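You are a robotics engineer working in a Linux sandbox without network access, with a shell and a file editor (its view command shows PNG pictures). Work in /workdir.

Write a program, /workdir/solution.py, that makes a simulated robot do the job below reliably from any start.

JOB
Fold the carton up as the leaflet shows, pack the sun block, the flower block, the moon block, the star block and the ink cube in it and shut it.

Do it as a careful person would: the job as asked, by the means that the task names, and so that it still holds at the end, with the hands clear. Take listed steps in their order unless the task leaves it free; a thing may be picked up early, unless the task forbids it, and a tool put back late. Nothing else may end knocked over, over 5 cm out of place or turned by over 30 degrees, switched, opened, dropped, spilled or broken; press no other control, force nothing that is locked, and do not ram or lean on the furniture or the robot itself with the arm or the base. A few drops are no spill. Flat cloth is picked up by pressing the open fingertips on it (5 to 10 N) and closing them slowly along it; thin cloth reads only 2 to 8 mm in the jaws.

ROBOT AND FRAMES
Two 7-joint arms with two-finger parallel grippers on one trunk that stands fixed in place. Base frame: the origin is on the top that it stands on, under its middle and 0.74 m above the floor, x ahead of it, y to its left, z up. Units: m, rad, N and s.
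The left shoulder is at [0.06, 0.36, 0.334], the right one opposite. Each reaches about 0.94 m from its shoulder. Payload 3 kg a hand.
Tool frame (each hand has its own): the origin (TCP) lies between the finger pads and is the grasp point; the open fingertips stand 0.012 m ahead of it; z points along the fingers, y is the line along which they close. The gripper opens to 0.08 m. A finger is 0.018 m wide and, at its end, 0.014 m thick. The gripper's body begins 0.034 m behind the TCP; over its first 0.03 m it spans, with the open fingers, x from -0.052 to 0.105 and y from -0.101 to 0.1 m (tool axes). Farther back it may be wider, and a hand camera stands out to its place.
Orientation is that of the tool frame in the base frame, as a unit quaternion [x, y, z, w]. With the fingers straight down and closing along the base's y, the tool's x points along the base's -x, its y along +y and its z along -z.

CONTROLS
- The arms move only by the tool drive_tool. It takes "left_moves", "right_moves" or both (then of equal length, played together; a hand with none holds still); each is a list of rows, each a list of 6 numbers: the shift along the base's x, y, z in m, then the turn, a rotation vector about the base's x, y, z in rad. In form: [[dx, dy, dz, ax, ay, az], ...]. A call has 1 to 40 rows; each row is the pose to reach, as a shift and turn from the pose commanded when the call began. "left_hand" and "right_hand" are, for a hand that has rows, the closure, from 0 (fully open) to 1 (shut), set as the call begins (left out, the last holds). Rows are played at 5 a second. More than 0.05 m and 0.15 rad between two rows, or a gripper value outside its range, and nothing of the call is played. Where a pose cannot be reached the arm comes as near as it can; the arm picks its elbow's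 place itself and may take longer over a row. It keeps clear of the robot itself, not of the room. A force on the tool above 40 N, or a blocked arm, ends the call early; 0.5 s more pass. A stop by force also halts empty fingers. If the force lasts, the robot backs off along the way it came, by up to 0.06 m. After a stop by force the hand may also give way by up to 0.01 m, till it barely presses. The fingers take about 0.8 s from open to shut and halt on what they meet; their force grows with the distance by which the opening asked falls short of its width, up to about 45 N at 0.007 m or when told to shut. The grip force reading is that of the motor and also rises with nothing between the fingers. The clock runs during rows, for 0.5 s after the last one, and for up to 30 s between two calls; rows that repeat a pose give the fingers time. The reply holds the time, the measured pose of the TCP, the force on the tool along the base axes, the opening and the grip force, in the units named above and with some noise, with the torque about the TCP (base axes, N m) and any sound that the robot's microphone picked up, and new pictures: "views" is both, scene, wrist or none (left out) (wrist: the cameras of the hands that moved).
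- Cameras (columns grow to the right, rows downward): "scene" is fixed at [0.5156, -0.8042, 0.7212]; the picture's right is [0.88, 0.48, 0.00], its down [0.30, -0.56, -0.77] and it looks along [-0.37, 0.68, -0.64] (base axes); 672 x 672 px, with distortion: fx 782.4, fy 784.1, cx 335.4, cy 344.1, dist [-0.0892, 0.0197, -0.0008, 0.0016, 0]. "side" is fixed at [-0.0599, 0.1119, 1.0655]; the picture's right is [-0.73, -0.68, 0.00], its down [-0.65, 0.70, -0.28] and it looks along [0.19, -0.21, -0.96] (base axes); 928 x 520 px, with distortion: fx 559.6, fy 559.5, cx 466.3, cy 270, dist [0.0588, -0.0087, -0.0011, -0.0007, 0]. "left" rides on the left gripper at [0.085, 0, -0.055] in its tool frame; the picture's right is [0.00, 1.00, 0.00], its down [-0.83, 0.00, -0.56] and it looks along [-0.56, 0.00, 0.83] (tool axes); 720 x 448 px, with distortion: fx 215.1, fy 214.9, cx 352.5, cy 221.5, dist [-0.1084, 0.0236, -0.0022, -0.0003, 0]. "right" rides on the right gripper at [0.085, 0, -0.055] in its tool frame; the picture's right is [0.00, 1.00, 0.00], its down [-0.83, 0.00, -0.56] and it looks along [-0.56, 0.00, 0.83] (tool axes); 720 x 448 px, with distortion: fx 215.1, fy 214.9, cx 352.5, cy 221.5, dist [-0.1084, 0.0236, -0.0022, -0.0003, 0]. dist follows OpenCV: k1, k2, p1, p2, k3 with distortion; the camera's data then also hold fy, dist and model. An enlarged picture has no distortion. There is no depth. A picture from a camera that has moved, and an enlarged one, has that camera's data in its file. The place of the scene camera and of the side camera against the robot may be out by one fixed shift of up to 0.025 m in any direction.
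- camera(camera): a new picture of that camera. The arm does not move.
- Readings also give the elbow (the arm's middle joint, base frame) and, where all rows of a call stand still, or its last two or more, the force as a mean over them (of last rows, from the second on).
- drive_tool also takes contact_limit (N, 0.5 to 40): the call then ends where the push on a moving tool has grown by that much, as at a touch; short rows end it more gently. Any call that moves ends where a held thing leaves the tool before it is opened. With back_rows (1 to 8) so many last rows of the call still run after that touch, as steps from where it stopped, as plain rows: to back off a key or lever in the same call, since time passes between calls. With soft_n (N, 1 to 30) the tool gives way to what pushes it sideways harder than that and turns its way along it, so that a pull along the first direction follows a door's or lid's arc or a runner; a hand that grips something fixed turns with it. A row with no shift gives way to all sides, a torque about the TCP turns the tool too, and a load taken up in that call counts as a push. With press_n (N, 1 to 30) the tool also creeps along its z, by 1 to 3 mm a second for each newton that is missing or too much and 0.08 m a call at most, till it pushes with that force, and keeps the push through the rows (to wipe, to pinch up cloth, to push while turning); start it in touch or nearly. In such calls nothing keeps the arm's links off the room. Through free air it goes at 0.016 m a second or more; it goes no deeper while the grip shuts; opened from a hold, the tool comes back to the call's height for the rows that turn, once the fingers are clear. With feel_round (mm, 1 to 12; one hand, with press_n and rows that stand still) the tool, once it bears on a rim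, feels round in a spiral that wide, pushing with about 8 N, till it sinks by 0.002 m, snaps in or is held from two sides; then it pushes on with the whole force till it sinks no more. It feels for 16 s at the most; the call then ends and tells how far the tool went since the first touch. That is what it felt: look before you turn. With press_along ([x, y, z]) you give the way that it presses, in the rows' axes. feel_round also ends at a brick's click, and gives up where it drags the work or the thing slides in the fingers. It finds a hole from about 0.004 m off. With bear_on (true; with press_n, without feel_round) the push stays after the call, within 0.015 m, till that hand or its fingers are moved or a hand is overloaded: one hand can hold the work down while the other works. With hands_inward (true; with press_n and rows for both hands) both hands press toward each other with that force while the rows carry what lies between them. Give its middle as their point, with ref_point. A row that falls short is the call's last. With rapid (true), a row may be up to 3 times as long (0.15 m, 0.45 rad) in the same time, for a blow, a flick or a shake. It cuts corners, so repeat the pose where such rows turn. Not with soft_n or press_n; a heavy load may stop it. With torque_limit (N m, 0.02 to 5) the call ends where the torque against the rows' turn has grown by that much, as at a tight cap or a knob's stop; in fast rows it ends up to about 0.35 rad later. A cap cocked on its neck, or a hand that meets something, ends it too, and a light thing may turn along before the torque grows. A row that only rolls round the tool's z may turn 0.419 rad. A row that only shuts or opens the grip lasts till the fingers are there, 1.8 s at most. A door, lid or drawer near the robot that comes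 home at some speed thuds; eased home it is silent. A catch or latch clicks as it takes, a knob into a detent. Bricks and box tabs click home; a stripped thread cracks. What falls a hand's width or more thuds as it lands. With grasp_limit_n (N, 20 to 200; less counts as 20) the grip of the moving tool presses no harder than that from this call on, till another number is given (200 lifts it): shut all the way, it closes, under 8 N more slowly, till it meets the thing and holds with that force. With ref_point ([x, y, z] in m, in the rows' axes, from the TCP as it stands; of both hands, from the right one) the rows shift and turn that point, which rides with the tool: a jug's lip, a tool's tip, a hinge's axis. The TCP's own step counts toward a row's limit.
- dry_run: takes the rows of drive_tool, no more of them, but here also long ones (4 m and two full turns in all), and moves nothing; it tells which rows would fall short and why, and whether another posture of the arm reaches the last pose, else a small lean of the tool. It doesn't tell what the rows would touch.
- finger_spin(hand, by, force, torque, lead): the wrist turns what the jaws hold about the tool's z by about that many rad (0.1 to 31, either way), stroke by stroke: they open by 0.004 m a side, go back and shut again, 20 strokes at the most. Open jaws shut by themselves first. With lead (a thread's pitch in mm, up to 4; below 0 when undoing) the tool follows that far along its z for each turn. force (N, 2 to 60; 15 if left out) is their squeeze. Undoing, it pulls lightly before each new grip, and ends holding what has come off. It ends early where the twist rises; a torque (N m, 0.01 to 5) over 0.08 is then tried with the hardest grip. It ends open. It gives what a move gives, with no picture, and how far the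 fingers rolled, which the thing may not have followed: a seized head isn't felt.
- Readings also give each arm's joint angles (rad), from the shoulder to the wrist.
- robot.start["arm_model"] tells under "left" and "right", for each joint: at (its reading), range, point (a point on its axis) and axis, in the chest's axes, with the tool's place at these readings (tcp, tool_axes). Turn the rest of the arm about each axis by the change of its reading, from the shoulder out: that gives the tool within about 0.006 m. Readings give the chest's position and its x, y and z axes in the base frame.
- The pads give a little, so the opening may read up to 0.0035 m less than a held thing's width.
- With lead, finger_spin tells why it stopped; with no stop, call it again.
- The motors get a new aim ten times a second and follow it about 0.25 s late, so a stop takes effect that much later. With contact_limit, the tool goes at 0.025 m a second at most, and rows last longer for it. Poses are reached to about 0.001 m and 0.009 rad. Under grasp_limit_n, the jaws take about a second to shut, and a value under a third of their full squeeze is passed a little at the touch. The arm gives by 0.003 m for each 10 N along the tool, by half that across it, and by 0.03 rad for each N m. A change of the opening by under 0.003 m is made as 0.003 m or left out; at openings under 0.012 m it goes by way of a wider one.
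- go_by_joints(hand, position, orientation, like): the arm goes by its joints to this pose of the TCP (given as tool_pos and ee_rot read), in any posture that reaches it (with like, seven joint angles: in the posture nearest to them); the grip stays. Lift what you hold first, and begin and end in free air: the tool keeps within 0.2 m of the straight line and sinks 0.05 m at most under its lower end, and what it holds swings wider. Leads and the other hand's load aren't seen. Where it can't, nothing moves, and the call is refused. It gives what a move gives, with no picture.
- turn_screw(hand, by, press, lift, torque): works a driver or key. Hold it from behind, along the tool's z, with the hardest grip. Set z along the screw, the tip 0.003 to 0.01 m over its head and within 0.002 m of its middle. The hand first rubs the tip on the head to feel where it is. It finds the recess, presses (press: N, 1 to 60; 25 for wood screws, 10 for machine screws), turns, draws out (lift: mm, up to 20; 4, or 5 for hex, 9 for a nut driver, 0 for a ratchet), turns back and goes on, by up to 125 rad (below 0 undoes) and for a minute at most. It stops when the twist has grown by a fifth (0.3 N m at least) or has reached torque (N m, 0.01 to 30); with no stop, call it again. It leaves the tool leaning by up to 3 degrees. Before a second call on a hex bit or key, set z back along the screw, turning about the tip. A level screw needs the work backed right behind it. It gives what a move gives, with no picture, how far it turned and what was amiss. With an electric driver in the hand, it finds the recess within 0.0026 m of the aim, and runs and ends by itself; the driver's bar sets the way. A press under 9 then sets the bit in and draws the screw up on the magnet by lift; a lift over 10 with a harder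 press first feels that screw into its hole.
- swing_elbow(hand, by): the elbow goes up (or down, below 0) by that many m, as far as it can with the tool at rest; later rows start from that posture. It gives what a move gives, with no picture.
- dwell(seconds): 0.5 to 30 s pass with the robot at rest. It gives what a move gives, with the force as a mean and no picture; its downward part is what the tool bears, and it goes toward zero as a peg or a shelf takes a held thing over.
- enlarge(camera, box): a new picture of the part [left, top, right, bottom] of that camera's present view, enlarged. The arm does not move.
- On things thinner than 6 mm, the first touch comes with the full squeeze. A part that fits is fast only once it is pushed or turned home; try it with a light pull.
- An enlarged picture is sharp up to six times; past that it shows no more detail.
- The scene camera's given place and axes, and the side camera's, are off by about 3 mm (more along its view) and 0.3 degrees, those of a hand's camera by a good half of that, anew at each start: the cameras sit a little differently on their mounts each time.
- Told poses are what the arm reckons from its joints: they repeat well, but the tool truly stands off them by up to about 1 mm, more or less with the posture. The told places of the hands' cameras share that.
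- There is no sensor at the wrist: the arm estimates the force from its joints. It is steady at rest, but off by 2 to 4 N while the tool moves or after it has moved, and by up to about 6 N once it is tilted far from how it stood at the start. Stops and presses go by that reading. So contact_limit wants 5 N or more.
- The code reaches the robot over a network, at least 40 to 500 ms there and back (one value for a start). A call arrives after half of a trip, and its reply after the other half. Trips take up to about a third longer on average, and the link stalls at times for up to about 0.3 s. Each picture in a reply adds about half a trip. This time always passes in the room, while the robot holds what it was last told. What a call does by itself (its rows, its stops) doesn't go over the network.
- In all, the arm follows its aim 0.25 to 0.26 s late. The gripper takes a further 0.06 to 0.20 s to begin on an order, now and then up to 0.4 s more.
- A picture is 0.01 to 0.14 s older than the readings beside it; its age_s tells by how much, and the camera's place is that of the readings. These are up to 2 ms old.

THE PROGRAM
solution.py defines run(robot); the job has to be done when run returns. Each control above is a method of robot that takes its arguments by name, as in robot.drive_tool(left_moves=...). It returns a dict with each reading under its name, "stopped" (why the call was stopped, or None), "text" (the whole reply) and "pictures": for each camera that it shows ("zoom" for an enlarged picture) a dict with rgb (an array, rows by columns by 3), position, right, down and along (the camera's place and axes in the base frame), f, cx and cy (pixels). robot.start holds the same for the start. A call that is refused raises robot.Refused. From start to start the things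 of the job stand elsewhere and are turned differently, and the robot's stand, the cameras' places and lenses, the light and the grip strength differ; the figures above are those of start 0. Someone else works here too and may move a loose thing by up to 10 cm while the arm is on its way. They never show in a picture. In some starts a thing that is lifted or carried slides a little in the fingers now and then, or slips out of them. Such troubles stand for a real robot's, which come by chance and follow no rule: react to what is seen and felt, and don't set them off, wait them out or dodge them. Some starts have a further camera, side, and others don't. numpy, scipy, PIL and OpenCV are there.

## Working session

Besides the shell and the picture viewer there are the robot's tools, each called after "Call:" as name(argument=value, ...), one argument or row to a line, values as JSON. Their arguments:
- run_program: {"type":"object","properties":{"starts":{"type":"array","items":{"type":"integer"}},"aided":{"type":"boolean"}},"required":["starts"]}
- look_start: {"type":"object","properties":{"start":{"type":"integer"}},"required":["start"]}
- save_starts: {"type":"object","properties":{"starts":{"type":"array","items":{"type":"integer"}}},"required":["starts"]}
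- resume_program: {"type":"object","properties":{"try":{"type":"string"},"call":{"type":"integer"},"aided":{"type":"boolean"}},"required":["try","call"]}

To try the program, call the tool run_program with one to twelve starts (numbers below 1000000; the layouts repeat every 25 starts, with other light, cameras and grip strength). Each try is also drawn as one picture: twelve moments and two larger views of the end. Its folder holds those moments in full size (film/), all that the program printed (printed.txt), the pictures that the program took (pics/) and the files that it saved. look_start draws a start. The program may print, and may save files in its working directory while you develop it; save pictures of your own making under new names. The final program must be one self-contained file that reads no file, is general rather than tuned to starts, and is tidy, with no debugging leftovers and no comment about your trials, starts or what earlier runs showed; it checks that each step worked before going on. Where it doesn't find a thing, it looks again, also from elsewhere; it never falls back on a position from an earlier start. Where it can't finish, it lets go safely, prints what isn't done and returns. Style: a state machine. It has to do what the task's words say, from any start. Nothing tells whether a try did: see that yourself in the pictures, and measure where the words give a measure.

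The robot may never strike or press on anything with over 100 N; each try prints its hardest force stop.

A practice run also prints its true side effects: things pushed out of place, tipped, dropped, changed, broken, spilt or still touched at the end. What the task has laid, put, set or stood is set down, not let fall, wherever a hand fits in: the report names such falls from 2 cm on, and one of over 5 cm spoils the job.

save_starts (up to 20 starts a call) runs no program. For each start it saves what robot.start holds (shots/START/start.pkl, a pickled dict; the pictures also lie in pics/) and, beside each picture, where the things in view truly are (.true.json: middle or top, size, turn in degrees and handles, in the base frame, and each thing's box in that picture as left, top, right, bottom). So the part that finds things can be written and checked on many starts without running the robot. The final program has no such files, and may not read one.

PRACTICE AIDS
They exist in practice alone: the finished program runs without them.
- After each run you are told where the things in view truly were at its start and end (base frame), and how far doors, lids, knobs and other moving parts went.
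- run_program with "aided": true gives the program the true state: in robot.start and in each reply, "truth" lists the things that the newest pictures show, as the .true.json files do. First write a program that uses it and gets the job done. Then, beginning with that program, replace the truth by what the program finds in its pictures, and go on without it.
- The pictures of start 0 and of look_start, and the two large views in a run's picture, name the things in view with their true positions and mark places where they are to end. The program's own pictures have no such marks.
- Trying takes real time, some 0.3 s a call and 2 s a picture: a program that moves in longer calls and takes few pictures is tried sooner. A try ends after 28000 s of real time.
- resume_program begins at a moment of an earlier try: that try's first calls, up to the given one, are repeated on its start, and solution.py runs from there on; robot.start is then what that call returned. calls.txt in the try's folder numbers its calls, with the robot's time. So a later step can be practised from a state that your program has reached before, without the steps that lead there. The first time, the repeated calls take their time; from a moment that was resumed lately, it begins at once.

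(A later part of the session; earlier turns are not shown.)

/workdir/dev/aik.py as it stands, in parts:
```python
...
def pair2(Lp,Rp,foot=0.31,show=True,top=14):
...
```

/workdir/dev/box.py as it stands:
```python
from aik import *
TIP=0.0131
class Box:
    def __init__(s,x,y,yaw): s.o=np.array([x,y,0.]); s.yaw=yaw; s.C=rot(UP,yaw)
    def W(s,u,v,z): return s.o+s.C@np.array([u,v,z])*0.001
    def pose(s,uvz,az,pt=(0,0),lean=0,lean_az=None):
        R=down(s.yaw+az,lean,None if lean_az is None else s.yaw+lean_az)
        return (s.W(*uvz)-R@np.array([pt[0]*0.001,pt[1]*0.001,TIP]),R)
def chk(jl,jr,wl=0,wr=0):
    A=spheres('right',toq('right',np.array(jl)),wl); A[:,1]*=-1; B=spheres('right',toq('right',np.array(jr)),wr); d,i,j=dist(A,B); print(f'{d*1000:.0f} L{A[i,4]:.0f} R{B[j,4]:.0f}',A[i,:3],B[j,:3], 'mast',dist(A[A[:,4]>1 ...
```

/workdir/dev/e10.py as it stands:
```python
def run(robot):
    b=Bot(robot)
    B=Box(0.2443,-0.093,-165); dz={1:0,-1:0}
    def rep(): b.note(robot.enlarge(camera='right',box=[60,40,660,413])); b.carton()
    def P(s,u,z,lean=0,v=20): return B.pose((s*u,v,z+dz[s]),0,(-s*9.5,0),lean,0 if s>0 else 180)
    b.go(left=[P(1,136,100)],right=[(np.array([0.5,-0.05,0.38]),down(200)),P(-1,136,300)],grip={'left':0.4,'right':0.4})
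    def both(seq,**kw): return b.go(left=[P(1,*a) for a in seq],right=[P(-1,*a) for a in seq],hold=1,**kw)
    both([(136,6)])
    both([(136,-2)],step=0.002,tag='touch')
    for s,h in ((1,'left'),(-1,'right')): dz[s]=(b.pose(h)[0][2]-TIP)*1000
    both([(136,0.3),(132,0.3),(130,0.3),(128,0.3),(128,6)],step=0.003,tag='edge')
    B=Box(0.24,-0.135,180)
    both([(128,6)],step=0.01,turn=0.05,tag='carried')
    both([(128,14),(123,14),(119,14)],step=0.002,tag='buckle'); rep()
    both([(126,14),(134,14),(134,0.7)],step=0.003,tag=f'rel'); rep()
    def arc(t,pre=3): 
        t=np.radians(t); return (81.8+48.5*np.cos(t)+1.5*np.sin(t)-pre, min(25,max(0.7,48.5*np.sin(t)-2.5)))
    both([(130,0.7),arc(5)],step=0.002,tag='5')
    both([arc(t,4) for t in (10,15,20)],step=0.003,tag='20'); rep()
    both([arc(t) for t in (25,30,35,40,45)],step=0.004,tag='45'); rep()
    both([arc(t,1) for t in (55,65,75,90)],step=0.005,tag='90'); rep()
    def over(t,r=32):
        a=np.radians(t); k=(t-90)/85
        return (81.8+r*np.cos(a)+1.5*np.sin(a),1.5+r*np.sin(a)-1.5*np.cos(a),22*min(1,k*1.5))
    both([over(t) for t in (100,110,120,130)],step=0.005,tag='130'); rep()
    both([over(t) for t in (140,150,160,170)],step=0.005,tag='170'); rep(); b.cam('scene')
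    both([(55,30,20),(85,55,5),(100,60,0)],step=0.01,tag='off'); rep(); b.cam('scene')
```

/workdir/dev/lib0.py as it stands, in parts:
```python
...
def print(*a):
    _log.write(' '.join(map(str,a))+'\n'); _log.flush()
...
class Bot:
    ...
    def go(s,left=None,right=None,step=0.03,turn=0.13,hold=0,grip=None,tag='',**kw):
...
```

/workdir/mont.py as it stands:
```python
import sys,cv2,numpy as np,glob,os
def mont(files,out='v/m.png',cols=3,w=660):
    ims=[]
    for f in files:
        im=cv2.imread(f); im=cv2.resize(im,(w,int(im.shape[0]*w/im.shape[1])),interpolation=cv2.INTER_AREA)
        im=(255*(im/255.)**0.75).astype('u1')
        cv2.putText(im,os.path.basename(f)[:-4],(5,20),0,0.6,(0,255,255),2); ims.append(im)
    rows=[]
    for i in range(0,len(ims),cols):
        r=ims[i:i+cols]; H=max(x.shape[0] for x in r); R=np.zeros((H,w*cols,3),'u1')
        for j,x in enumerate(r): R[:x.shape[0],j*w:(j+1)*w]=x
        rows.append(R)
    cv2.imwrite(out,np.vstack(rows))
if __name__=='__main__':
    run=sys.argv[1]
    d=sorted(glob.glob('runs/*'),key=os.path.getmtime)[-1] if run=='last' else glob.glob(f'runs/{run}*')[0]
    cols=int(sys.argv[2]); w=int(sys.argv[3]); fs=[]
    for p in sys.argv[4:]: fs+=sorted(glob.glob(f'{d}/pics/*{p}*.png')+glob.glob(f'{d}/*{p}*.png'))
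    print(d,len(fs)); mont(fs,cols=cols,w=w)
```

```bash
cd /workdir && ./lg
```

```text
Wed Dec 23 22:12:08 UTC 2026
/workdir/runs/023_start20
[] #1 t=7.0 
   l p=109 -150 113 e=-0.1 0.1 -0.1 F=0 -0 -1 op=48 q=1.9 0.3 -0.4 2.4 0.2 0.5 1.6
   r p=390 -75 313 e=-0.0 -0.6 -0.3 F=-1 -0 1 op=48 q=0.5 -0.3 0.2 2.5 0.1 1.0 0.4
[] #2 t=9.8 
   l p=109 -150 19 e=0.1 -0.0 -0.1 F=-1 1 0 op=48 q=1.8 0.5 -0.2 2.3 0.4 0.3 1.5
   r p=390 -75 19 e=-0.1 -0.4 -0.4 F=-0 -1 0 op=48 q=0.6 0.4 0.1 2.6 -0.2 0.2 0.6
[touch] #3 t=11.4 
   l p=109 -150 13 e=-0.0 -0.5 2.0 F=-1 1 6 op=48
   r p=390 -75 13 e=0.2 -0.4 1.6 F=-1 -2 3 op=48
[edge] #4 t=13.7 
   l p=114 -148 20 e=-2.8 -0.4 0.4 F=-8 -2 -2 op=48
   r p=385 -76 20 e=2.3 0.2 1.1 F=6 3 1 op=48
[carried] #5 t=16.1 
   l p=100 -155 18 e=-3.0 -0.1 -0.9 F=-6 -1 -2 op=48
   r p=380 -155 19 e=2.4 -0.1 0.4 F=6 0 -1 op=48
[buckle] #6 t=18.7 
   l p=101 -155 26 e=-10.5 0.2 -0.7 F=-24 1 1 op=48
   r p=377 -154 30 e=8.4 0.5 3.3 F=24 -2 4 op=48
   carton [0.24, -0.134, 0.002] 180.0 0 {'ls': 20.7, 'rs': 15.6}
[rel] #8 t=22.0 
   l p=97 -155 14 e=0.1 0.0 0.1 F=1 -0 -0 op=48
   r p=383 -156 14 e=-0.5 -0.8 0.1 F=0 -1 1 op=48
   carton [0.24, -0.135, 0.002] 180.0 0 {'ls': 6.4, 'rs': 2.7}
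[5] #10 t=23.8 
   l p=100 -155 14 e=-3.4 -0.4 -0.3 F=-8 1 -1 op=48
   r p=380 -155 15 e=3.1 -0.1 0.6 F=9 -1 -1 op=48
[20] #11 t=25.9 
   l p=101 -155 26 e=-5.3 -0.1 -0.8 F=-12 0 -1 op=48
   r p=378 -155 28 e=4.2 0.0 1.0 F=12 -0 -0 op=48
   carton [0.241, -0.135, 0.006] 180.0 1 {'ls': 20.8, 'rs': 9.9, 'bw': -0.8}
[45] #13 t=28.1 
   l p=112 -156 39 e=-4.7 -0.7 1.1 F=-13 2 3 op=48
   r p=370 -155 43 e=5.8 0.2 5.3 F=16 -2 9 op=48
   carton [0.244, -0.135, 0.002] -180.0 0 {'ls': 46.1, 'rs': 34.3, 'llw': 0.6}
[90] #15 t=30.7 STOP stopped in row 5 (right hand): the force on the tool passed its limit at 40 N (the readings are from after the
   l p=121 -156 45 e=-27.5 -1.5 6.5 F=-2 -1 -0 op=48 q=1.7 0.5 -0.2 2.3 0.3 0.4 1.2
   r p=360 -155 46 e=27.8 -0.3 7.8 F=2 1 -1 op=48 q=-0.1 0.3 0.5 2.8 -0.8 0.2 1.2
   carton [0.251, -0.135, 0.006] -180.0 1 {'ls': 71.6, 'rs': 38.5, 'llw': 0.6}
[130] #17 t=34.4 
   l p=164 -156 38 e=-1.2 -0.7 0.4 F=-6 -1 -1 op=48
   r p=319 -154 40 e=3.9 1.3 3.8 F=11 -0 12 op=48
   carton [0.264, -0.134, 0.002] 180.0 0 {'ls': 144.4, 'lfe': -14.3, 'lbe': -14.5, 'rs': 82.3}
[170] #19 t=37.0 STOP stopped in row 8 (right hand): the force on the tool passed its limit at 42 N (the readings are from after the
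   l p=172 -157 25 e=-4.2 -1.7 7.9 F=-6 -1 1 op=48 q=2.1 0.7 -0.6 2.3 -0.1 0.3 1.7
   r p=316 -154 35 e=12.2 1.2 17.9 F=6 -0 11 op=48 q=-0.4 0.4 0.9 2.7 -0.3 0.5 0.8
   carton [0.264, -0.134, 0.002] 180.0 0 {'ls': 151.0, 'lfe': -36.4, 'lbe': -36.9, 'rs': 107.9}
[off] #22 t=39.9 
   l p=133 -155 73 e=2.3 0.2 0.2 F=0 0 -1 op=48
   r p=347 -155 70 e=-2.6 -0.4 -2.8 F=0 0 -0 op=48
   carton [0.262, -0.135, 0.002] -180.0 0 {'ls': 85.0, 'lfe': -16.3, 'lbe': -16.6, 'rs': 59.4, 'llw': 0.6}
```

```bash
cd /workdir && ls runs/023_start20/pics | tr '\n' ' ' && python3 mont.py last 3 600 zoom scene
```

```text
000_left.json 000_left.png 000_right.json 000_right.png 000_scene.json 000_scene.png 000_side.json 000_side.png 010_zoom.json 010_zoom.png 012_zoom.json 012_zoom.png 016_zoom.json 016_zoom.png 018_zoom.json 018_zoom.png 021_zoom.json 021_zoom.png 023_zoom.json 023_zoom.png 026_zoom.json 026_zoom.png 027_scene.json 027_scene.png 029_zoom.json 029_zoom.png 030_scene.json 030_scene.png runs/023_start20 11
```

View /workdir/v/m.png

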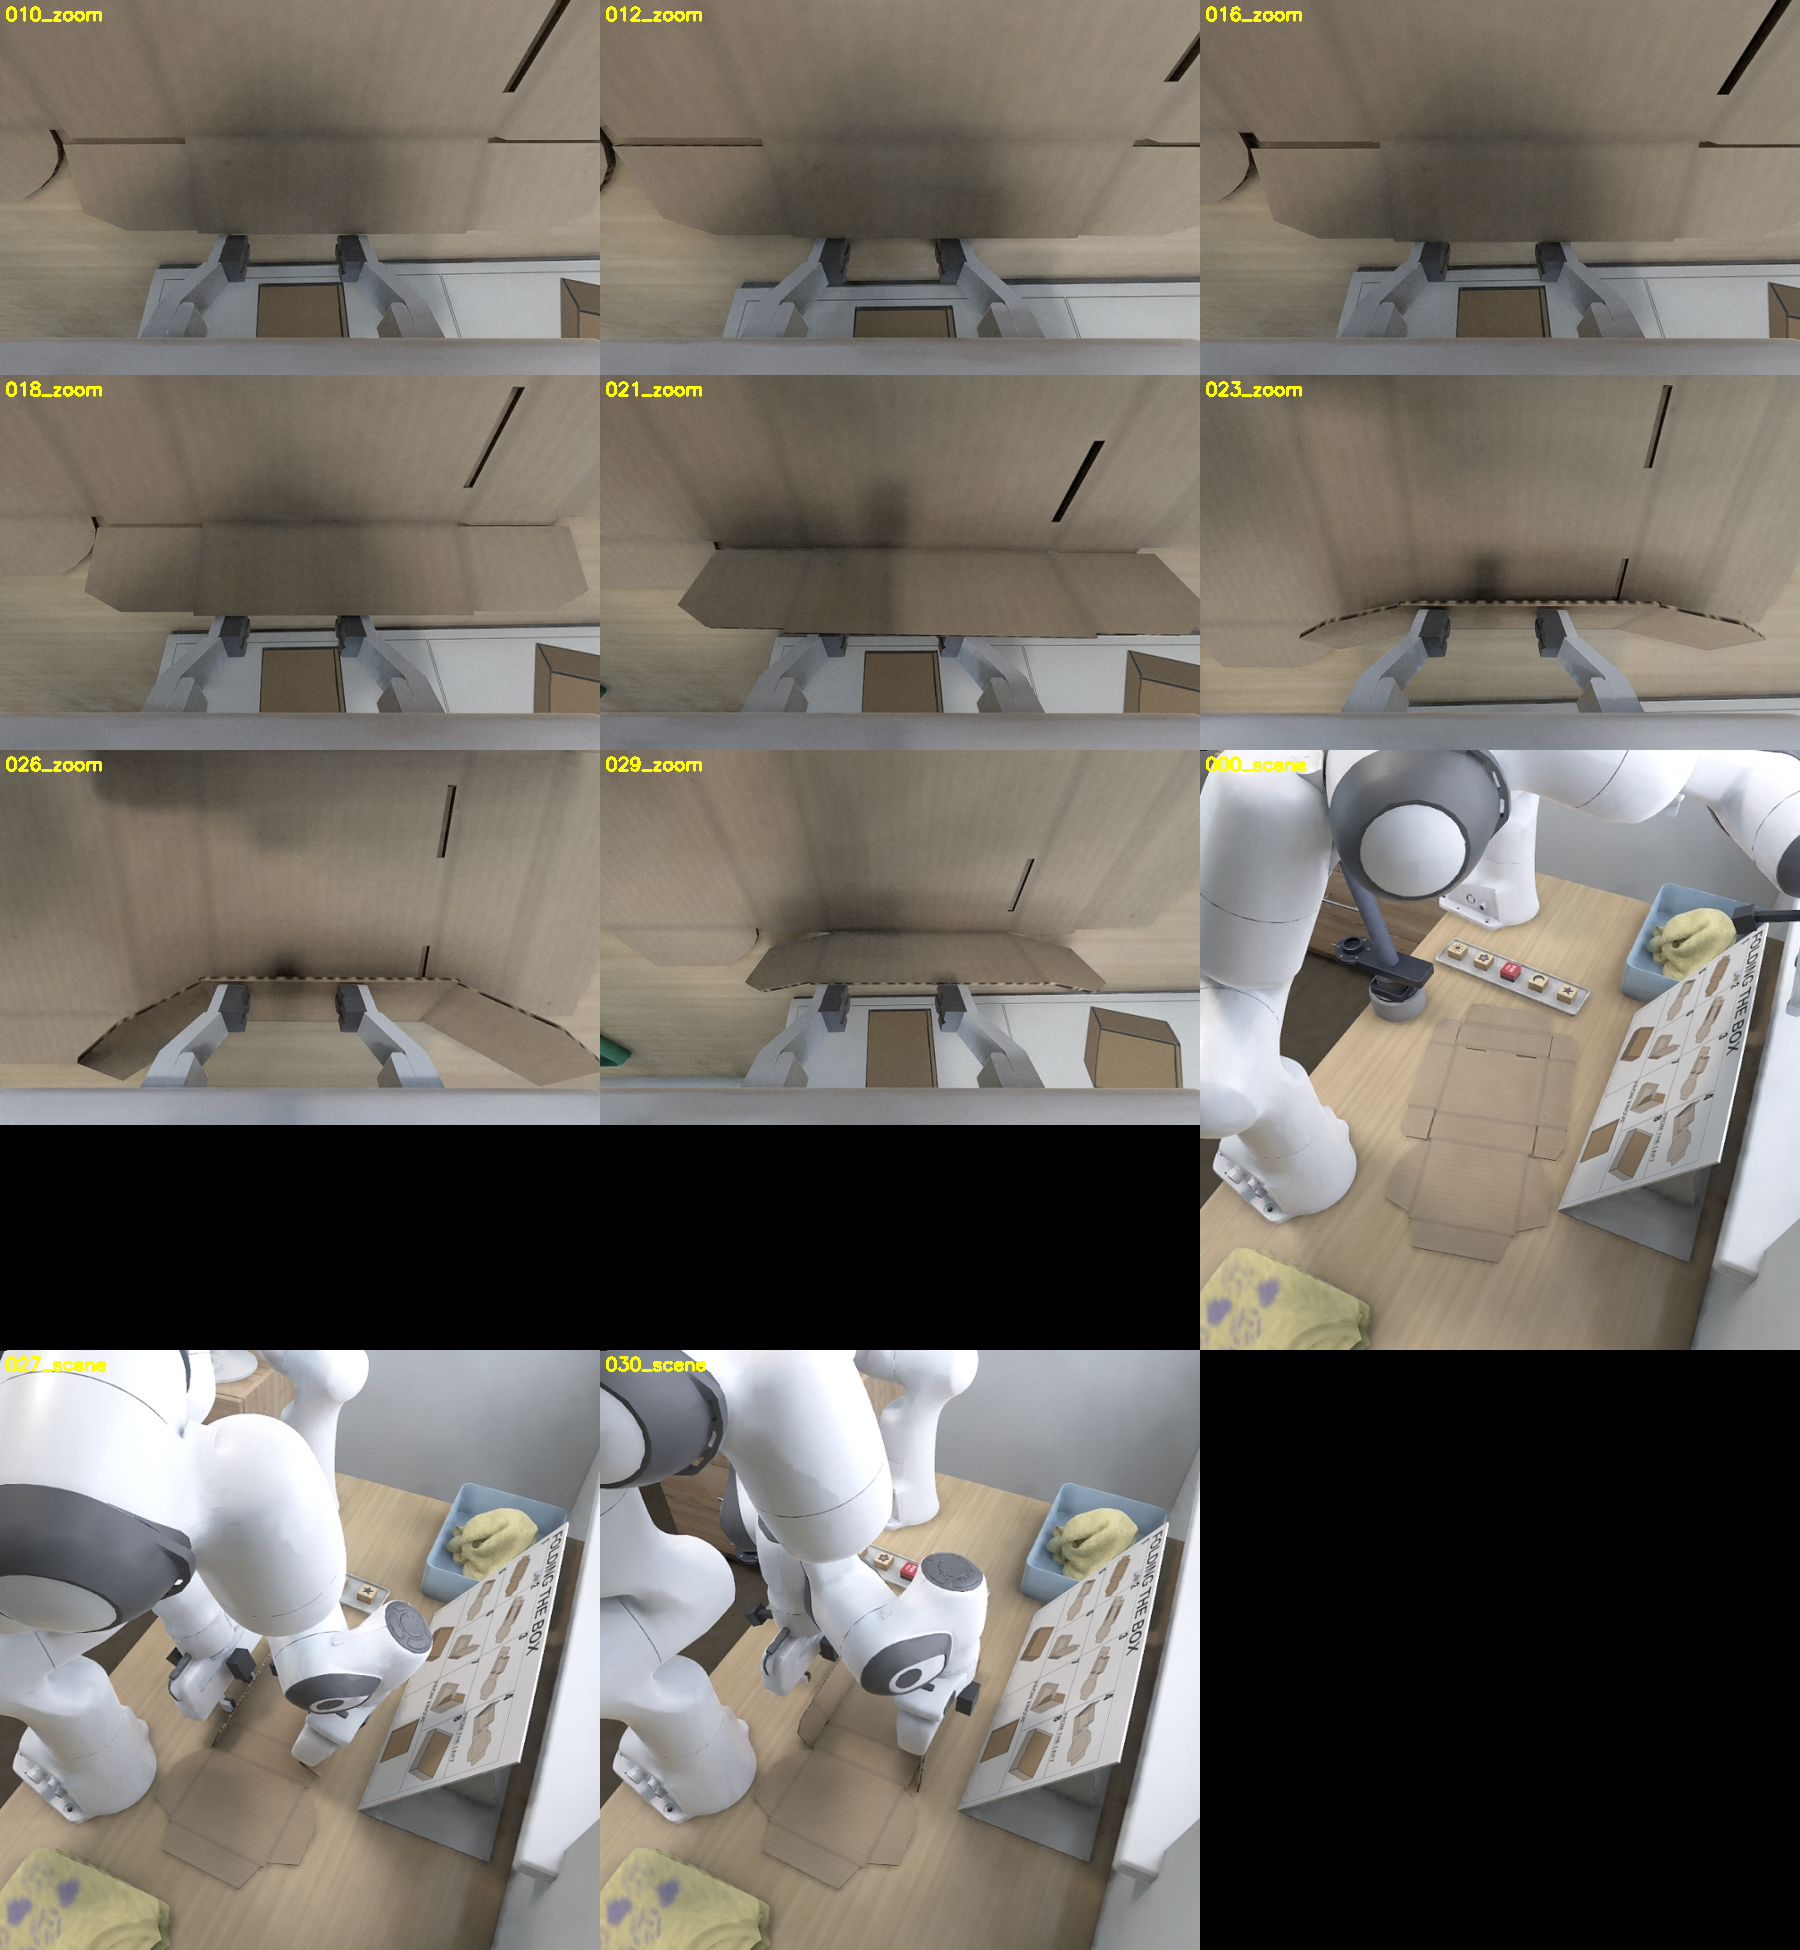

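```bash
cd /workdir && python3 - <<'EOF'
s=open('dev/e10.py').read()
i=s.index("    def arc(t")
s=s[:i]+'''    def arc(t,pre=3):
        t=np.radians(t); return (81.8+48.5*np.cos(t)+1.5*np.sin(t)-pre, max(0.7,48.5*np.sin(t)-3.5))
    both([(130,0.7),arc(5)],step=0.002,tag='5')
    both([arc(t,4) for t in (10,15,20)]+[arc(25),arc(30)],step=0.003,tag='30'); rep()
    def over(t,r=38):
        a=np.radians(t); k=(t-90)/60
        return (81.8+r*np.cos(a)+1.5*np.sin(a),1.5+r*np.sin(a)-1.5*np.cos(a),15*min(1,k*1.5))
    def R(seq,**kw): return b.go(right=[P(-1,*a) for a in seq],hold=1,**kw)
    R([(arc(t,2)[0],min(39,arc(t)[1])) for t in (35,40,45,50,60,70,80,90)],step=0.005,tag='90'); rep()
    for n,(top,wait) in enumerate(((120,0),(120,0),(120,0),(120,20),(130,0),(140,0),(150,0))):
        R([over(t) for t in range(100,top+1,10)],step=0.007,tag=f'{top}'); rep()
        if wait: robot.dwell(seconds=wait)
        R([over(t) for t in range(top-10,89,-10)]+[(112,39,0)],step=0.01,tag='off'); rep()
'''
open('dev/e11.py','w').write(s)
EOF
./mk e11 023 9
```

```text
ok ('/workdir/runs/023_start20/tape.pkl',9)
```

Call:
resume_program(
  try="023_start20",
  call=9,
  aided=true,
)

```text
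start 20: the program ran to its end; ended at 86 s after 34 calls; force stops 0; side effects: none; picture: runs/024_start20/film.png
truly, at the start (base frame, m): carton middle [0.244, -0.093, 0.002], turned -165.0 degrees; sun block middle [0.041, 0.163, 0.014], turned -95.0 degrees; carton inside top [0.245, -0.095, 0.003], turned -165.0 degrees; flower block middle [0.102, 0.158, 0.014], turned -95.0 degrees; moon block middle [0.223, 0.149, 0.014], turned -95.0 degrees; star block middle [0.284, 0.144, 0.014], turned -95.0 degrees; ink cube middle [0.162, 0.153, 0.014], turned -95.0 degrees; box folding leaflet middle [0.515, -0.046, 0.133], turned -88.0 degrees; yellow t-shirt middle [0.481, 0.35, 0.036], its own corners (two of the hem, then the upper outer ends) [[0.402, 0.345, 0.005], [0.474, 0.353, 0.005], [0.53, 0.251, 0.005], [0.426, 0.426, 0.005]], the middle of its top edge [0.565, 0.327, 0.009], 20% lying open; blue basket middle [0.478, 0.34, 0.04], turned -90.0 degrees; carton left side middle [0.347, -0.066, 0.002], turned to -0.0 degrees (shut 90.0, open 0.0); carton left front ear middle [0.322, 0.028, 0.002], turned to -0.0 degrees (shut 90.0, open 0.0); carton left back ear middle [0.371, -0.159, 0.002], turned to 0.0 degrees (shut 90.0, open 0.0); order tray middle [0.162, 0.153, 0.005], turned -5.0 degrees
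truly, at the end (base frame, m): carton middle [0.191, -0.135, 0.002], turned -180.0 degrees; carton inside top [0.191, -0.137, 0.003], turned -180.0 degrees; flower block middle [0.102, 0.158, 0.014], turned -95.0 degrees; moon block middle [0.223, 0.149, 0.014], turned -95.0 degrees; star block middle [0.284, 0.144, 0.014], turned -95.0 degrees; ink cube middle [0.162, 0.153, 0.014], turned -95.0 degrees; carton right side middle [0.085, -0.135, 0.003], turned to 2.4 degrees (shut 90.0, open 0.0); carton left side middle [0.283, -0.135, 0.024], turned to 64.4 degrees (shut 90.0, open 0.0); carton right back ear middle [0.085, -0.231, 0.003], turned to -0.1 degrees (shut 90.0, open 0.0); carton left back ear middle [0.284, -0.231, 0.023], turned to -0.9 degrees (shut 90.0, open 0.0); carton back wall middle [0.191, -0.231, 0.002], turned to -0.0 degrees (shut 90.0, open 0.0); carton right front ear middle [0.085, -0.038, 0.002], turned to -0.1 degrees (shut 90.0, open 0.0); carton left front ear middle [0.283, -0.038, 0.024], turned to -0.0 degrees (shut 90.0, open 0.0); carton front wall middle [0.191, -0.039, 0.002], turned to 0.0 degrees (shut 90.0, open 0.0); carton wall top middle [0.191, -0.011, 0.002], turned to -0.0 degrees (shut 90.0, open 0.0); carton right lid wing middle [0.096, -0.325, 0.002], turned to 0.3 degrees (shut 90.0, open 0.0)
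truly, parts that move: carton left side turns from 90 (shut) to 0 (open) degrees: -0 at the start, -0 to 132 on the way, 64.4 at the end; carton left front ear turns from 90 (shut) to 0 (open) degrees: -0 at the start, -0 to -0 on the way, -0 at the end; carton left back ear turns from 90 (shut) to 0 (open) degrees: 0 at the start, -0.9 to 0 on the way, -0.9 at the end; carton right side turns from 90 (shut) to 0 (open) degrees: -0 at the start, -0 to 15.6 on the way, 2.4 at the end; carton right back ear turns from 90 (shut) to 0 (open) degrees: 0 at the start, -0.1 to 0 on the way, -0.1 at the end; carton right front ear turns from 90 (shut) to 0 (open) degrees: -0 at the start, -0.1 to -0 on the way, -0.1 at the end; carton back wall turns from 90 (shut) to 0 (open) degrees: -0 at the start, -0.8 to 1.1 on the way, -0 at the end; carton right lid wing turns from 90 (shut) to 0 (open) degrees: 0 at the start, 0 to 0.3 on the way, 0.3 at the end
```

```bash
cd /workdir && ./lg; head -20 $(ls -td runs/*|head -1)/calls.txt
```

```text
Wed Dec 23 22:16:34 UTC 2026
/workdir/runs/024_start20
=== live from here
   carton [0.24, -0.135, 0.002] 180.0 0 {'ls': 6.4, 'rs': 2.7}
[5] #10 t=23.9 
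   l p=100 -155 14 e=-3.2 -0.4 -0.2 F=-8 -0 -1 op=48
   r p=380 -155 14 e=3.1 -0.3 1.0 F=9 -1 -0 op=48
[30] #11 t=26.8 
   l p=105 -155 33 e=-4.2 -0.2 -0.6 F=-11 2 -0 op=48
   r p=376 -155 35 e=4.5 -0.1 1.8 F=11 -1 1 op=48
   carton [0.244, -0.135, 0.006] 180.0 3 {'ls': 37.1, 'rs': 11.0, 'bw': 1.1}
[90] #13 t=30.2 
   r p=332 -156 52 e=0.8 -0.7 0.7 F=3 -1 1 op=48
   carton [0.248, -0.135, 0.007] 180.0 4 {'ls': 106.4, 'rs': 7.7, 'bw': 1.0}
[120] #15 t=31.9 
   r p=316 -155 46 e=0.0 -0.4 0.6 F=5 0 2 op=48
   carton [0.248, -0.135, 0.007] 180.0 4 {'ls': 132.0, 'lbe': -0.9, 'rs': 7.4, 'bw': 0.8}
[off] #17 t=34.1 
   r p=361 -156 51 e=-0.4 -0.6 -0.3 F=0 0 0 op=48
   carton [0.233, -0.135, 0.002] -180.0 0 {'ls': 67.6, 'lbe': -0.9, 'rs': 2.4}
[120] #19 t=36.7 
   r p=316 -156 45 e=0.4 -0.7 -0.4 F=1 -0 2 op=48
   carton [0.206, -0.135, 0.002] -180.0 0 {'ls': 68.4, 'lbe': -0.9, 'rs': 2.4}
[off] #21 t=39.0 
   r p=362 -156 52 e=0.0 -0.5 0.1 F=1 0 -1 op=48
   carton [0.205, -0.135, 0.002] -180.0 0 {'ls': 67.6, 'lbe': -0.9, 'rs': 2.4}
[120] #23 t=41.4 
   r p=316 -155 46 e=-0.2 -0.3 -0.2 F=2 1 1 op=48
   carton [0.204, -0.135, 0.002] -180.0 0 {'ls': 67.5, 'lbe': -0.9, 'rs': 2.4}
[off] #25 t=43.7 
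   r p=361 -155 52 e=-0.1 0.0 0.1 F=0 -1 0 op=48
   carton [0.204, -0.135, 0.002] -180.0 0 {'ls': 67.5, 'lbe': -0.9, 'rs': 2.4}
[120] #27 t=46.1 
   r p=316 -155 46 e=-0.1 -0.2 -0.3 F=2 -1 -0 op=48
   carton [0.204, -0.135, 0.002] -180.0 0 {'ls': 67.5, 'lbe': -0.9, 'rs': 2.4}
[off] #30 t=68.9 
   r p=361 -155 51 e=-0.2 -0.4 -0.3 F=1 -1 1 op=48
   carton [0.204, -0.135, 0.002] -180.0 0 {'ls': 67.5, 'lbe': -0.9, 'rs': 2.4}
[130] #32 t=71.6 
   r p=311 -156 41 e=0.0 -1.0 -0.3 F=2 -0 2 op=48
   carton [0.201, -0.135, 0.002] -180.0 0 {'ls': 67.5, 'lbe': -0.9, 'rs': 2.4}
[off] #34 t=74.1 
   r p=361 -155 52 e=-0.7 -0.3 -0.1 F=0 -0 1 op=48
   carton [0.201, -0.135, 0.002] -180.0 0 {'ls': 67.5, 'lbe': -0.9, 'rs': 2.4}
[140] #36 t=77.0 
   r p=306 -156 37 e=0.1 -0.8 0.2 F=2 -0 2 op=48
   carton [0.194, -0.135, 0.002] -180.0 0 {'ls': 63.8, 'lbe': -0.9, 'rs': 2.4}
[off] #38 t=79.6 
   r p=361 -156 52 e=-0.3 -1.0 0.1 F=1 -2 1 op=48
   carton [0.194, -0.135, 0.002] -180.0 0 {'ls': 63.8, 'lbe': -0.9, 'rs': 2.4}
[150] #40 t=82.6 
   r p=302 -156 31 e=-0.2 -0.6 -0.5 F=2 -0 1 op=48
   carton [0.191, -0.135, 0.002] 180.0 0 {'ls': 64.4, 'lbe': -0.9, 'rs': 2.4}
[off] #42 t=85.5 
   r p=361 -155 52 e=-0.1 -0.2 0.3 F=-1 0 1 op=48
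   carton [0.191, -0.135, 0.002] -180.0 0 {'ls': 64.4, 'lbe': -0.9, 'rs': 2.4}
1 7.0 s drive_tool
2 9.8 s drive_tool
3 11.4 s drive_tool
4 13.7 s drive_tool
5 16.1 s drive_tool
6 18.7 s drive_tool
7 18.9 s enlarge
8 22.0 s drive_tool
9 22.1 s enlarge
10 23.9 s drive_tool
11 26.8 s drive_tool
12 26.9 s enlarge
13 30.2 s drive_tool
14 30.4 s enlarge
15 31.9 s drive_tool
16 32.0 s enlarge
17 34.1 s drive_tool
18 34.2 s enlarge
19 36.7 s drive_tool
20 36.9 s enlarge
```

```bash
cd /workdir && python3 - <<'EOF'
s=open('dev/e10.py').read()
i=s.index("    both([(128,14),(123")
s=s[:i]+'''    def two(s,work,stop,**kw):
        w=[P(s,*a) for a in work]; st=[P(-s,*a) for a in stop]
        return b.go(left=w if s>0 else st,right=st if s>0 else w,hold=1,**kw)
    def arc(t,pre):
        t=np.radians(t); return (81.8+48.5*np.cos(t)+1.5*np.sin(t)-pre, min(39,48.5*np.sin(t)-1))
    def over(t,r=38):
        a=np.radians(t); k=(t-90)/60
        return (81.8+r*np.cos(a)+1.5*np.sin(a),1.5+r*np.sin(a)-1.5*np.cos(a),15*min(1,k*1.5))
    def one(s,seq,**kw): return b.go(**{'left' if s>0 else 'right':[P(s,*a) for a in seq]},hold=1,**kw)
    two(-1,[(128,14),(119,14)],[(128,0.3),(120,0.3)],step=0.002,tag='buckle'); rep()
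    two(-1,[arc(24,6),arc(30,4),arc(38,3),arc(45,2.5)],[(123,0.3),(126,0.3),(127,0.3),(127.8,0.3)],step=0.003,tag='45'); rep()
    one(-1,[arc(t,2) for t in (55,65,75,90)],step=0.005,tag='90'); rep()
    for n,(top,wait) in enumerate(((125,0),(125,0),(125,3),(125,20),(135,3),(145,3))):
        one(-1,[over(t) for t in range(105,top+1,10)],step=0.007,tag=f'{top}'); rep()
        if wait: robot.dwell(seconds=wait)
        one(-1,[over(t) for t in range(top-10,89,-10)]+[(106,39,0)],step=0.01,tag='off'); rep()
'''
open('dev/e12.py','w').write(s)
EOF
./mk e12 023 5
```

```text
ok ('/workdir/runs/023_start20/tape.pkl',5)
```

Call:
resume_program(
  try="023_start20",
  call=5,
  aided=true,
)

```text
start 20: the program ran to its end; ended at 85 s after 34 calls; force stops 1, the hardest at 40 N; side effects: none; picture: runs/025_start20/film.png
truly, at the start (base frame, m): carton middle [0.244, -0.093, 0.002], turned -165.0 degrees; sun block middle [0.041, 0.163, 0.014], turned -95.0 degrees; carton inside top [0.245, -0.095, 0.003], turned -165.0 degrees; flower block middle [0.102, 0.158, 0.014], turned -95.0 degrees; moon block middle [0.223, 0.149, 0.014], turned -95.0 degrees; star block middle [0.284, 0.144, 0.014], turned -95.0 degrees; ink cube middle [0.162, 0.153, 0.014], turned -95.0 degrees; box folding leaflet middle [0.515, -0.046, 0.133], turned -88.0 degrees; yellow t-shirt middle [0.481, 0.35, 0.036], its own corners (two of the hem, then the upper outer ends) [[0.402, 0.345, 0.005], [0.474, 0.353, 0.005], [0.53, 0.251, 0.005], [0.426, 0.426, 0.005]], the middle of its top edge [0.565, 0.327, 0.009], 20% lying open; blue basket middle [0.478, 0.34, 0.04], turned -90.0 degrees; carton left side middle [0.347, -0.066, 0.002], turned to -0.0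 degrees (shut 90.0, open 0.0); carton left front ear middle [0.322, 0.028, 0.002], turned to -0.0 degrees (shut 90.0, open 0.0); carton left back ear middle [0.371, -0.159, 0.002], turned to 0.0 degrees (shut 90.0, open 0.0); order tray middle [0.162, 0.153, 0.005], turned -5.0 degrees
truly, at the end (base frame, m): carton middle [0.243, -0.135, 0.002], turned 180.0 degrees; carton inside top [0.243, -0.137, 0.003], turned 180.0 degrees; flower block middle [0.102, 0.158, 0.014], turned -95.0 degrees; moon block middle [0.223, 0.149, 0.014], turned -95.0 degrees; star block middle [0.284, 0.144, 0.014], turned -95.0 degrees; ink cube middle [0.162, 0.153, 0.014], turned -95.0 degrees; carton right side middle [0.137, -0.135, 0.002], turned to 0.0 degrees (shut 90.0, open 0.0); carton left side middle [0.348, -0.135, 0.011], turned to 21.8 degrees (shut 90.0, open 0.0); carton right back ear middle [0.137, -0.23, 0.002], turned to 0.4 degrees (shut 90.0, open 0.0); carton left back ear middle [0.347, -0.231, 0.011], turned to -0.0 degrees (shut 90.0, open 0.0); carton left front ear middle [0.348, -0.037, 0.011], turned to -0.0 degrees (shut 90.0, open 0.0); carton right front ear middle [0.137, -0.037, 0.002], turned to -0.0 degrees (shut 90.0, open 0.0); carton back wall middle [0.243, -0.231, 0.002], turned to 0.0 degrees (shut 90.0, open 0.0); carton front wall middle [0.243, -0.039, 0.002], turned to 0.5 degrees (shut 90.0, open 0.0); carton right lid wing middle [0.148, -0.325, 0.002], turned to 1.4 degrees (shut 90.0, open 0.0); carton left lid wing middle [0.339, -0.325, 0.002], turned to 0.1 degrees (shut 90.0, open 0.0)
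truly, parts that move: carton left side turns from 90 (shut) to 0 (open) degrees: -0 at the start, -0 to 21.8 on the way, 21.8 at the end; carton left front ear turns from 90 (shut) to 0 (open) degrees: -0 at the start, -0 to -0 on the way, -0 at the end; carton left back ear turns from 90 (shut) to 0 (open) degrees: 0 at the start, 0 to 0 on the way, -0 at the end; carton right side turns from 90 (shut) to 0 (open) degrees: -0 at the start, -0 to 2.3 on the way, 0 at the end; carton right back ear turns from 90 (shut) to 0 (open) degrees: 0 at the start, 0 to 0.4 on the way, 0.4 at the end; carton right front ear turns from 90 (shut) to 0 (open) degrees: -0 at the start, -0 to -0 on the way, -0 at the end; carton back wall turns from 90 (shut) to 0 (open) degrees: -0 at the start, -0.8 to 0.3 on the way, 0 at the end; carton right lid wing turns from 90 (shut) to 0 (open) degrees: 0 at the start, 0 to 1.4 on the way, 1.4 at the end
```

```bash
cd /workdir && ./lg
```

```text
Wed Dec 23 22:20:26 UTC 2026
/workdir/runs/025_start20
=== live from here
[carried] #5 t=16.1 
   l p=100 -155 18 e=-3.0 -0.1 -0.9 F=-6 -1 -2 op=48
   r p=380 -155 19 e=2.4 -0.1 0.4 F=6 0 -1 op=48
[buckle] #6 t=18.8 
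   l p=99 -155 14 e=-11.3 -0.1 0.3 F=-26 1 0 op=48
   r p=378 -155 30 e=9.9 0.4 3.3 F=25 -2 1 op=48
   carton [0.239, -0.135, 0.01] 180.0 4 {}
[45] #8 t=21.6 
   l p=95 -156 14 e=-8.0 -0.5 0.2 F=-18 -1 -0 op=48
   r p=372 -155 50 e=7.7 0.4 3.9 F=19 -1 2 op=48
   carton [0.234, -0.135, 0.019] -180.0 9 {'rs': 2.3}
[90] #10 t=23.5 STOP stopped in row 5 (right hand): the force on the tool passed its limit at 40 N (the readings are from after the
   r p=357 -156 53 e=25.9 -0.5 1.6 F=0 0 -1 op=48 q=0.5 0.2 0.1 2.8 -0.1 0.1 0.7
   carton [0.243, -0.135, 0.002] 180.0 0 {'ls': 21.8, 'rlw': 1.4}
[125] #12 t=25.9 
   r p=314 -155 44 e=0.1 0.0 0.7 F=2 1 1 op=48
   carton [0.243, -0.135, 0.002] 180.0 0 {'ls': 21.8}
[off] #14 t=28.1 
   r p=356 -155 52 e=0.0 0.2 0.8 F=-0 -0 0 op=48
   carton [0.243, -0.135, 0.002] 180.0 0 {'ls': 21.8, 'rlw': 1.4}
[125] #16 t=30.6 
   r p=313 -155 44 e=-0.1 -0.3 0.6 F=2 -0 1 op=48
   carton [0.243, -0.135, 0.002] 180.0 0 {'ls': 21.8}
[off] #18 t=32.8 
   r p=356 -155 52 e=0.2 0.4 0.4 F=0 1 -0 op=48
   carton [0.243, -0.135, 0.002] 180.0 0 {'ls': 21.8, 'rlw': 1.4}
[125] #20 t=35.2 
   r p=314 -154 44 e=0.4 0.7 0.7 F=1 0 1 op=48
   carton [0.243, -0.135, 0.002] 180.0 0 {'ls': 21.8}
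[off] #23 t=41.1 
   r p=356 -155 52 e=0.8 0.1 0.5 F=0 -1 0 op=48
   carton [0.243, -0.135, 0.002] 180.0 0 {'ls': 21.8, 'rlw': 1.4}
[125] #25 t=43.6 
   r p=314 -155 44 e=0.4 0.4 0.6 F=2 -0 0 op=48
   carton [0.243, -0.135, 0.002] 180.0 0 {'ls': 21.8}
[off] #28 t=66.4 
   r p=356 -154 52 e=0.6 0.5 0.4 F=1 -1 1 op=48
   carton [0.243, -0.135, 0.002] 180.0 0 {'ls': 21.8, 'rlw': 1.4}
[135] #30 t=69.1 
   r p=309 -154 40 e=0.3 0.6 0.5 F=2 1 1 op=48
   carton [0.243, -0.135, 0.002] 180.0 0 {'ls': 21.8}
[off] #33 t=75.2 
   r p=355 -155 52 e=-0.3 0.1 0.5 F=-1 -1 2 op=48
   carton [0.243, -0.135, 0.002] 180.0 0 {'ls': 21.8, 'rlw': 1.4}
[145] #35 t=78.0 
   r p=304 -155 35 e=0.2 -0.2 0.8 F=1 0 1 op=48
   carton [0.243, -0.135, 0.002] 180.0 0 {'ls': 21.8}
[off] #38 t=84.2 
   r p=356 -155 52 e=0.0 0.3 0.4 F=-1 -0 2 op=48
   carton [0.243, -0.135, 0.002] 180.0 0 {'ls': 21.8, 'rlw': 1.4}
```

```bash
cd /workdir/dev && cat > t.py <<'EOF'
from box import *
B=Box(0.24,-0.135,180)
def P(s,u,z,lean=0,v=0): return B.pose((s*u,v,z),0,(-s*9.5,0),lean,0 if s>0 else 180)
def Hd(s,u,lean=0,v=0): return B.pose((s*u,v,3),0,(s*9.5,0),lean,0 if s>0 else 180)
for uh,lh,vh in ((65,10,0),(65,20,0),(72,20,0),(72,15,0)):
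  for (u,z,l) in ((83,39,0),(83,39,15),(49.6,22,15),(49.6,22,25)):
    print('far',uh,lh,vh,u,z,l,end=''); pair2((*Hd(1,uh,lh,vh),0.08),(*P(-1,u,z,l,20),0.048),foot=0.43)
for uh,lh,vh in ((55,0,20),(60,0,20)):
  for (u,z,l,v) in ((130,0.3,0,0),(110,35,0,0),(110,35,0,-25),(100,39,10,-25),(100,39,10,0),(83,39,15,-25)):
    print('near',uh,lh,vh,u,z,l,v,end=''); pair2((*P(1,u,z,l,v),0.048),(*Hd(-1,uh,lh,vh),0.08),foot=0.43)
for (u,z,l,v) in ((49.6,22,15,0),(49.6,22,15,20),(49.6,22,20,0)):
  for ls in (0,10):
    print('near over',u,z,l,v,ls,end=''); pair2((*P(1,u,z,l,v),0.048),(*P(-1,83,8,ls,20),0.048),foot=0.43)
EOF
python3 t.py | cut -c1-120
```

```text
far 65 10 0 83 39 0  score 5 arms=5 L[] R[] [1.34, 0.52, -0.03, 2.31, -0.54, 0.3, 1.83] [-0.11, 0.22, 0.57, 2.83, -0.75,
far 65 10 0 83 39 15  score 29 arms=29 L[] R[] [1.34, 0.52, -0.03, 2.31, -0.54, 0.3, 1.83] [0.87, 0.2, -0.22, 2.72, 0.45
far 65 10 0 49.6 22 15  score -6 arms=-6 L[] R[] [1.34, 0.52, -0.03, 2.31, -0.54, 0.3, 1.83] [0.76, 0.22, -0.04, 2.79, 0
far 65 10 0 49.6 22 25  score 10 arms=10 L[] R[] [1.34, 0.52, -0.03, 2.31, -0.54, 0.3, 1.83] [0.56, 0.27, 0.07, 2.69, 0.
far 65 20 0 83 39 0  score 19 arms=19 L[mast=31 table=29 lim=26] R[] [1.72, 0.55, -0.35, 2.32, -0.6, 0.3, 2.0] [0.36, 0.
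far 65 20 0 83 39 15  score 26 arms=43 L[mast=31 table=29 lim=26] R[] [1.72, 0.55, -0.35, 2.32, -0.6, 0.3, 2.0] [0.87, 0
far 65 20 0 49.6 22 15  score 7 arms=7 L[mast=31 table=29 lim=26] R[] [1.72, 0.55, -0.35, 2.32, -0.6, 0.3, 2.0] [0.76, 0
far 65 20 0 49.6 22 25  score 24 arms=24 L[mast=31 table=29 lim=26] R[] [1.72, 0.55, -0.35, 2.32, -0.6, 0.3, 2.0] [0.56,
far 72 20 0 83 39 0  score 24 arms=25 L[mast=24 table=29 lim=26] R[] [1.75, 0.55, -0.36, 2.32, -0.58, 0.3, 2.0] [0.36, 0
far 72 20 0 83 39 15  score 24 arms=49 L[mast=24 table=29 lim=26] R[] [1.75, 0.55, -0.36, 2.32, -0.58, 0.3, 2.0] [0.87, 
far 72 20 0 49.6 22 15  score 13 arms=13 L[mast=24 table=29 lim=26] R[] [1.75, 0.55, -0.36, 2.32, -0.58, 0.3, 2.0] [0.76
far 72 20 0 49.6 22 25  score 24 arms=30 L[mast=24 table=29 lim=26] R[] [1.75, 0.55, -0.36, 2.32, -0.58, 0.3, 2.0] [0.56
far 72 15 0 83 39 0  score 19 arms=19 L[lim=26] R[] [1.46, 0.52, -0.12, 2.31, -0.67, 0.32, 2.0] [0.13, 0.19, 0.37, 2.85,
far 72 15 0 83 39 15  score 35 arms=42 L[mast=35] R[] [1.57, 0.53, -0.21, 2.32, -0.55, 0.3, 1.92] [0.87, 0.2, -0.22, 2.7
far 72 15 0 49.6 22 15  score 7 arms=7 L[mast=35] R[] [1.57, 0.53, -0.21, 2.32, -0.55, 0.3, 1.92] [0.76, 0.22, -0.04, 2.
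far 72 15 0 49.6 22 25  score 23 arms=23 L[lim=26] R[] [1.46, 0.52, -0.12, 2.31, -0.67, 0.32, 2.0] [0.56, 0.27, 0.07, 2.
near 55 0 20 130 0.3 0 0  score 17 arms=24 L[mast=17] R[] [1.05, 0.56, 0.35, 2.33, -0.59, 0.34, 1.92] [0.45, 0.33, 0.01,
near 55 0 20 110 35 0 0  score 16 arms=16 L[mast=19] R[] [1.47, 0.42, -0.02, 2.38, 0.02, 0.34, 1.43] [0.45, 0.33, 0.01, 
near 55 0 20 110 35 0 -25  score 22 arms=27 L[mast=22] R[] [1.02, 0.41, 0.35, 2.45, -0.43, 0.34, 1.75] [0.45, 0.33, 0.01
near 55 0 20 100 39 10 -25  score 21 arms=33 L[mast=21 lim=26] R[] [1.28, 0.38, 0.12, 2.43, -0.64, 0.37, 2.0] [0.45, 0.3
near 55 0 20 100 39 10 0  score 22 arms=22 L[mast=24 lim=26] R[] [1.23, 0.43, 0.18, 2.35, -0.65, 0.42, 2.0] [0.45, 0.33,
near 55 0 20 83 39 15 -25  score 19 arms=28 L[mast=19 lim=26] R[] [1.58, 0.39, -0.17, 2.43, -0.61, 0.34, 2.0] [0.45, 0.3
near 60 0 20 130 0.3 0 0  score 17 arms=23 L[mast=17] R[] [1.05, 0.56, 0.35, 2.33, -0.59, 0.34, 1.92] [0.69, 0.31, -0.14
near 60 0 20 110 35 0 0  score 20 arms=20 L[mast=20] R[] [1.58, 0.42, -0.11, 2.38, 0.14, 0.35, 1.35] [0.15, 0.35, 0.27, 
near 60 0 20 110 35 0 -25  score 22 arms=29 L[mast=22] R[] [1.02, 0.41, 0.35, 2.45, -0.43, 0.34, 1.75] [0.69, 0.31, -0.1
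near 60 0 20 100 39 10 -25  score 21 arms=24 L[mast=21 lim=26] R[] [1.28, 0.38, 0.12, 2.43, -0.64, 0.37, 2.0] [0.72, 0.3
near 60 0 20 100 39 10 0  score 24 arms=25 L[mast=24 lim=26] R[] [1.23, 0.43, 0.18, 2.35, -0.65, 0.42, 2.0] [0.69, 0.31,
near 60 0 20 83 39 15 -25  score 19 arms=22 L[mast=19 lim=26] R[] [1.58, 0.39, -0.17, 2.43, -0.61, 0.34, 2.0] [0.72, 0.3
near over 49.6 22 15 0 0  score 14 arms=14 L[lim=26] R[] [1.39, 0.48, -0.06, 2.32, -0.69, 0.36, 2.0] [0.44, 0.31, 0.05, 
near over 49.6 22 15 0 10  score 23 arms=23 L[mast=34] R[] [1.62, 0.5, -0.26, 2.34, -0.46, 0.3, 1.83] [0.85, 0.31, -0.14
near over 49.6 22 15 20 0  score 12 arms=12 L[lim=26] R[] [1.34, 0.52, 0.0, 2.25, -0.7, 0.41, 2.0] [0.22, 0.33, 0.21, 2.
near over 49.6 22 15 20 10  score 21 arms=21 L[] R[] [1.68, 0.53, -0.3, 2.28, -0.35, 0.33, 1.75] [0.59, 0.3, 0.07, 2.75,
near over 49.6 22 20 0 0  score 20 arms=20 L[mast=31 lim=26] R[] [1.71, 0.51, -0.33, 2.33, -0.61, 0.33, 2.0] [0.44, 0.31
near over 49.6 22 20 0 10  score 26 arms=26 L[mast=31 lim=26] R[] [1.71, 0.51, -0.33, 2.33, -0.61, 0.33, 2.0] [0.59, 0.3
```

```bash
cd /workdir && python3 - <<'EOF'
s=open('dev/e10.py').read()
i=s.index("    both([(128,14),(123")
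s=s[:i]+'''    def Hd(s,u,z,lean=0,v=0): return B.pose((s*u,v,z+dz[s]),0,(s*9.5,0),lean,0 if s>0 else 180)
    def arc(t,pre):
        t=np.radians(t); return (81.8+48.5*np.cos(t)+1.5*np.sin(t)-pre, min(39,48.5*np.sin(t)))
    def over(t,r=38):
        a=np.radians(t); k=(t-90)/60
        return (81.8+r*np.cos(a)+1.5*np.sin(a),1.5+r*np.sin(a)-1.5*np.cos(a),8+17*min(1,k*1.2))
    def one(s,seq,**kw): return b.go(**{'left' if s>0 else 'right':[P(s,*a) for a in seq]},hold=1,**kw)
    both([(128,0.3),(132,0.3)],step=0.003,tag='down')
    b.go(left=[P(1,134,20),Hd(1,65,20,20),Hd(1,65,5,20)],grip={'left':0})
    b.go(left=[Hd(1,65,-5,20)],step=0.002,hold=1,tag='hold'); rep()
    one(-1,[(130,0.3),(124,0.3)],step=0.002,tag='edge'); rep()
    one(-1,[arc(6,6.5),arc(12,6.5)],step=0.002,tag='12'); rep()
    one(-1,[arc(18,6),arc(24,5),arc(30,4),arc(38,3),arc(45,2.5)],step=0.003,tag='45'); rep()
    one(-1,[arc(t,2)+(l,) for t,l in ((55,0),(65,2),(75,4),(90,8))],step=0.005,tag='90'); rep()
    for n,(top,wait) in enumerate(((125,0),(125,0),(125,20),(135,3),(145,3))):
        one(-1,[over(t) for t in range(105,top+1,10)],step=0.007,tag=f'{top}'); rep()
        if wait: robot.dwell(seconds=wait); rep()
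        one(-1,[over(t) for t in range(top-10,89,-10)]+[(106,39,0)],step=0.01,tag='off'); rep()
'''
open('dev/e12.py','w').write(s)
EOF
./mk e12 023 5
```

```text
ok ('/workdir/runs/023_start20/tape.pkl',5)
```

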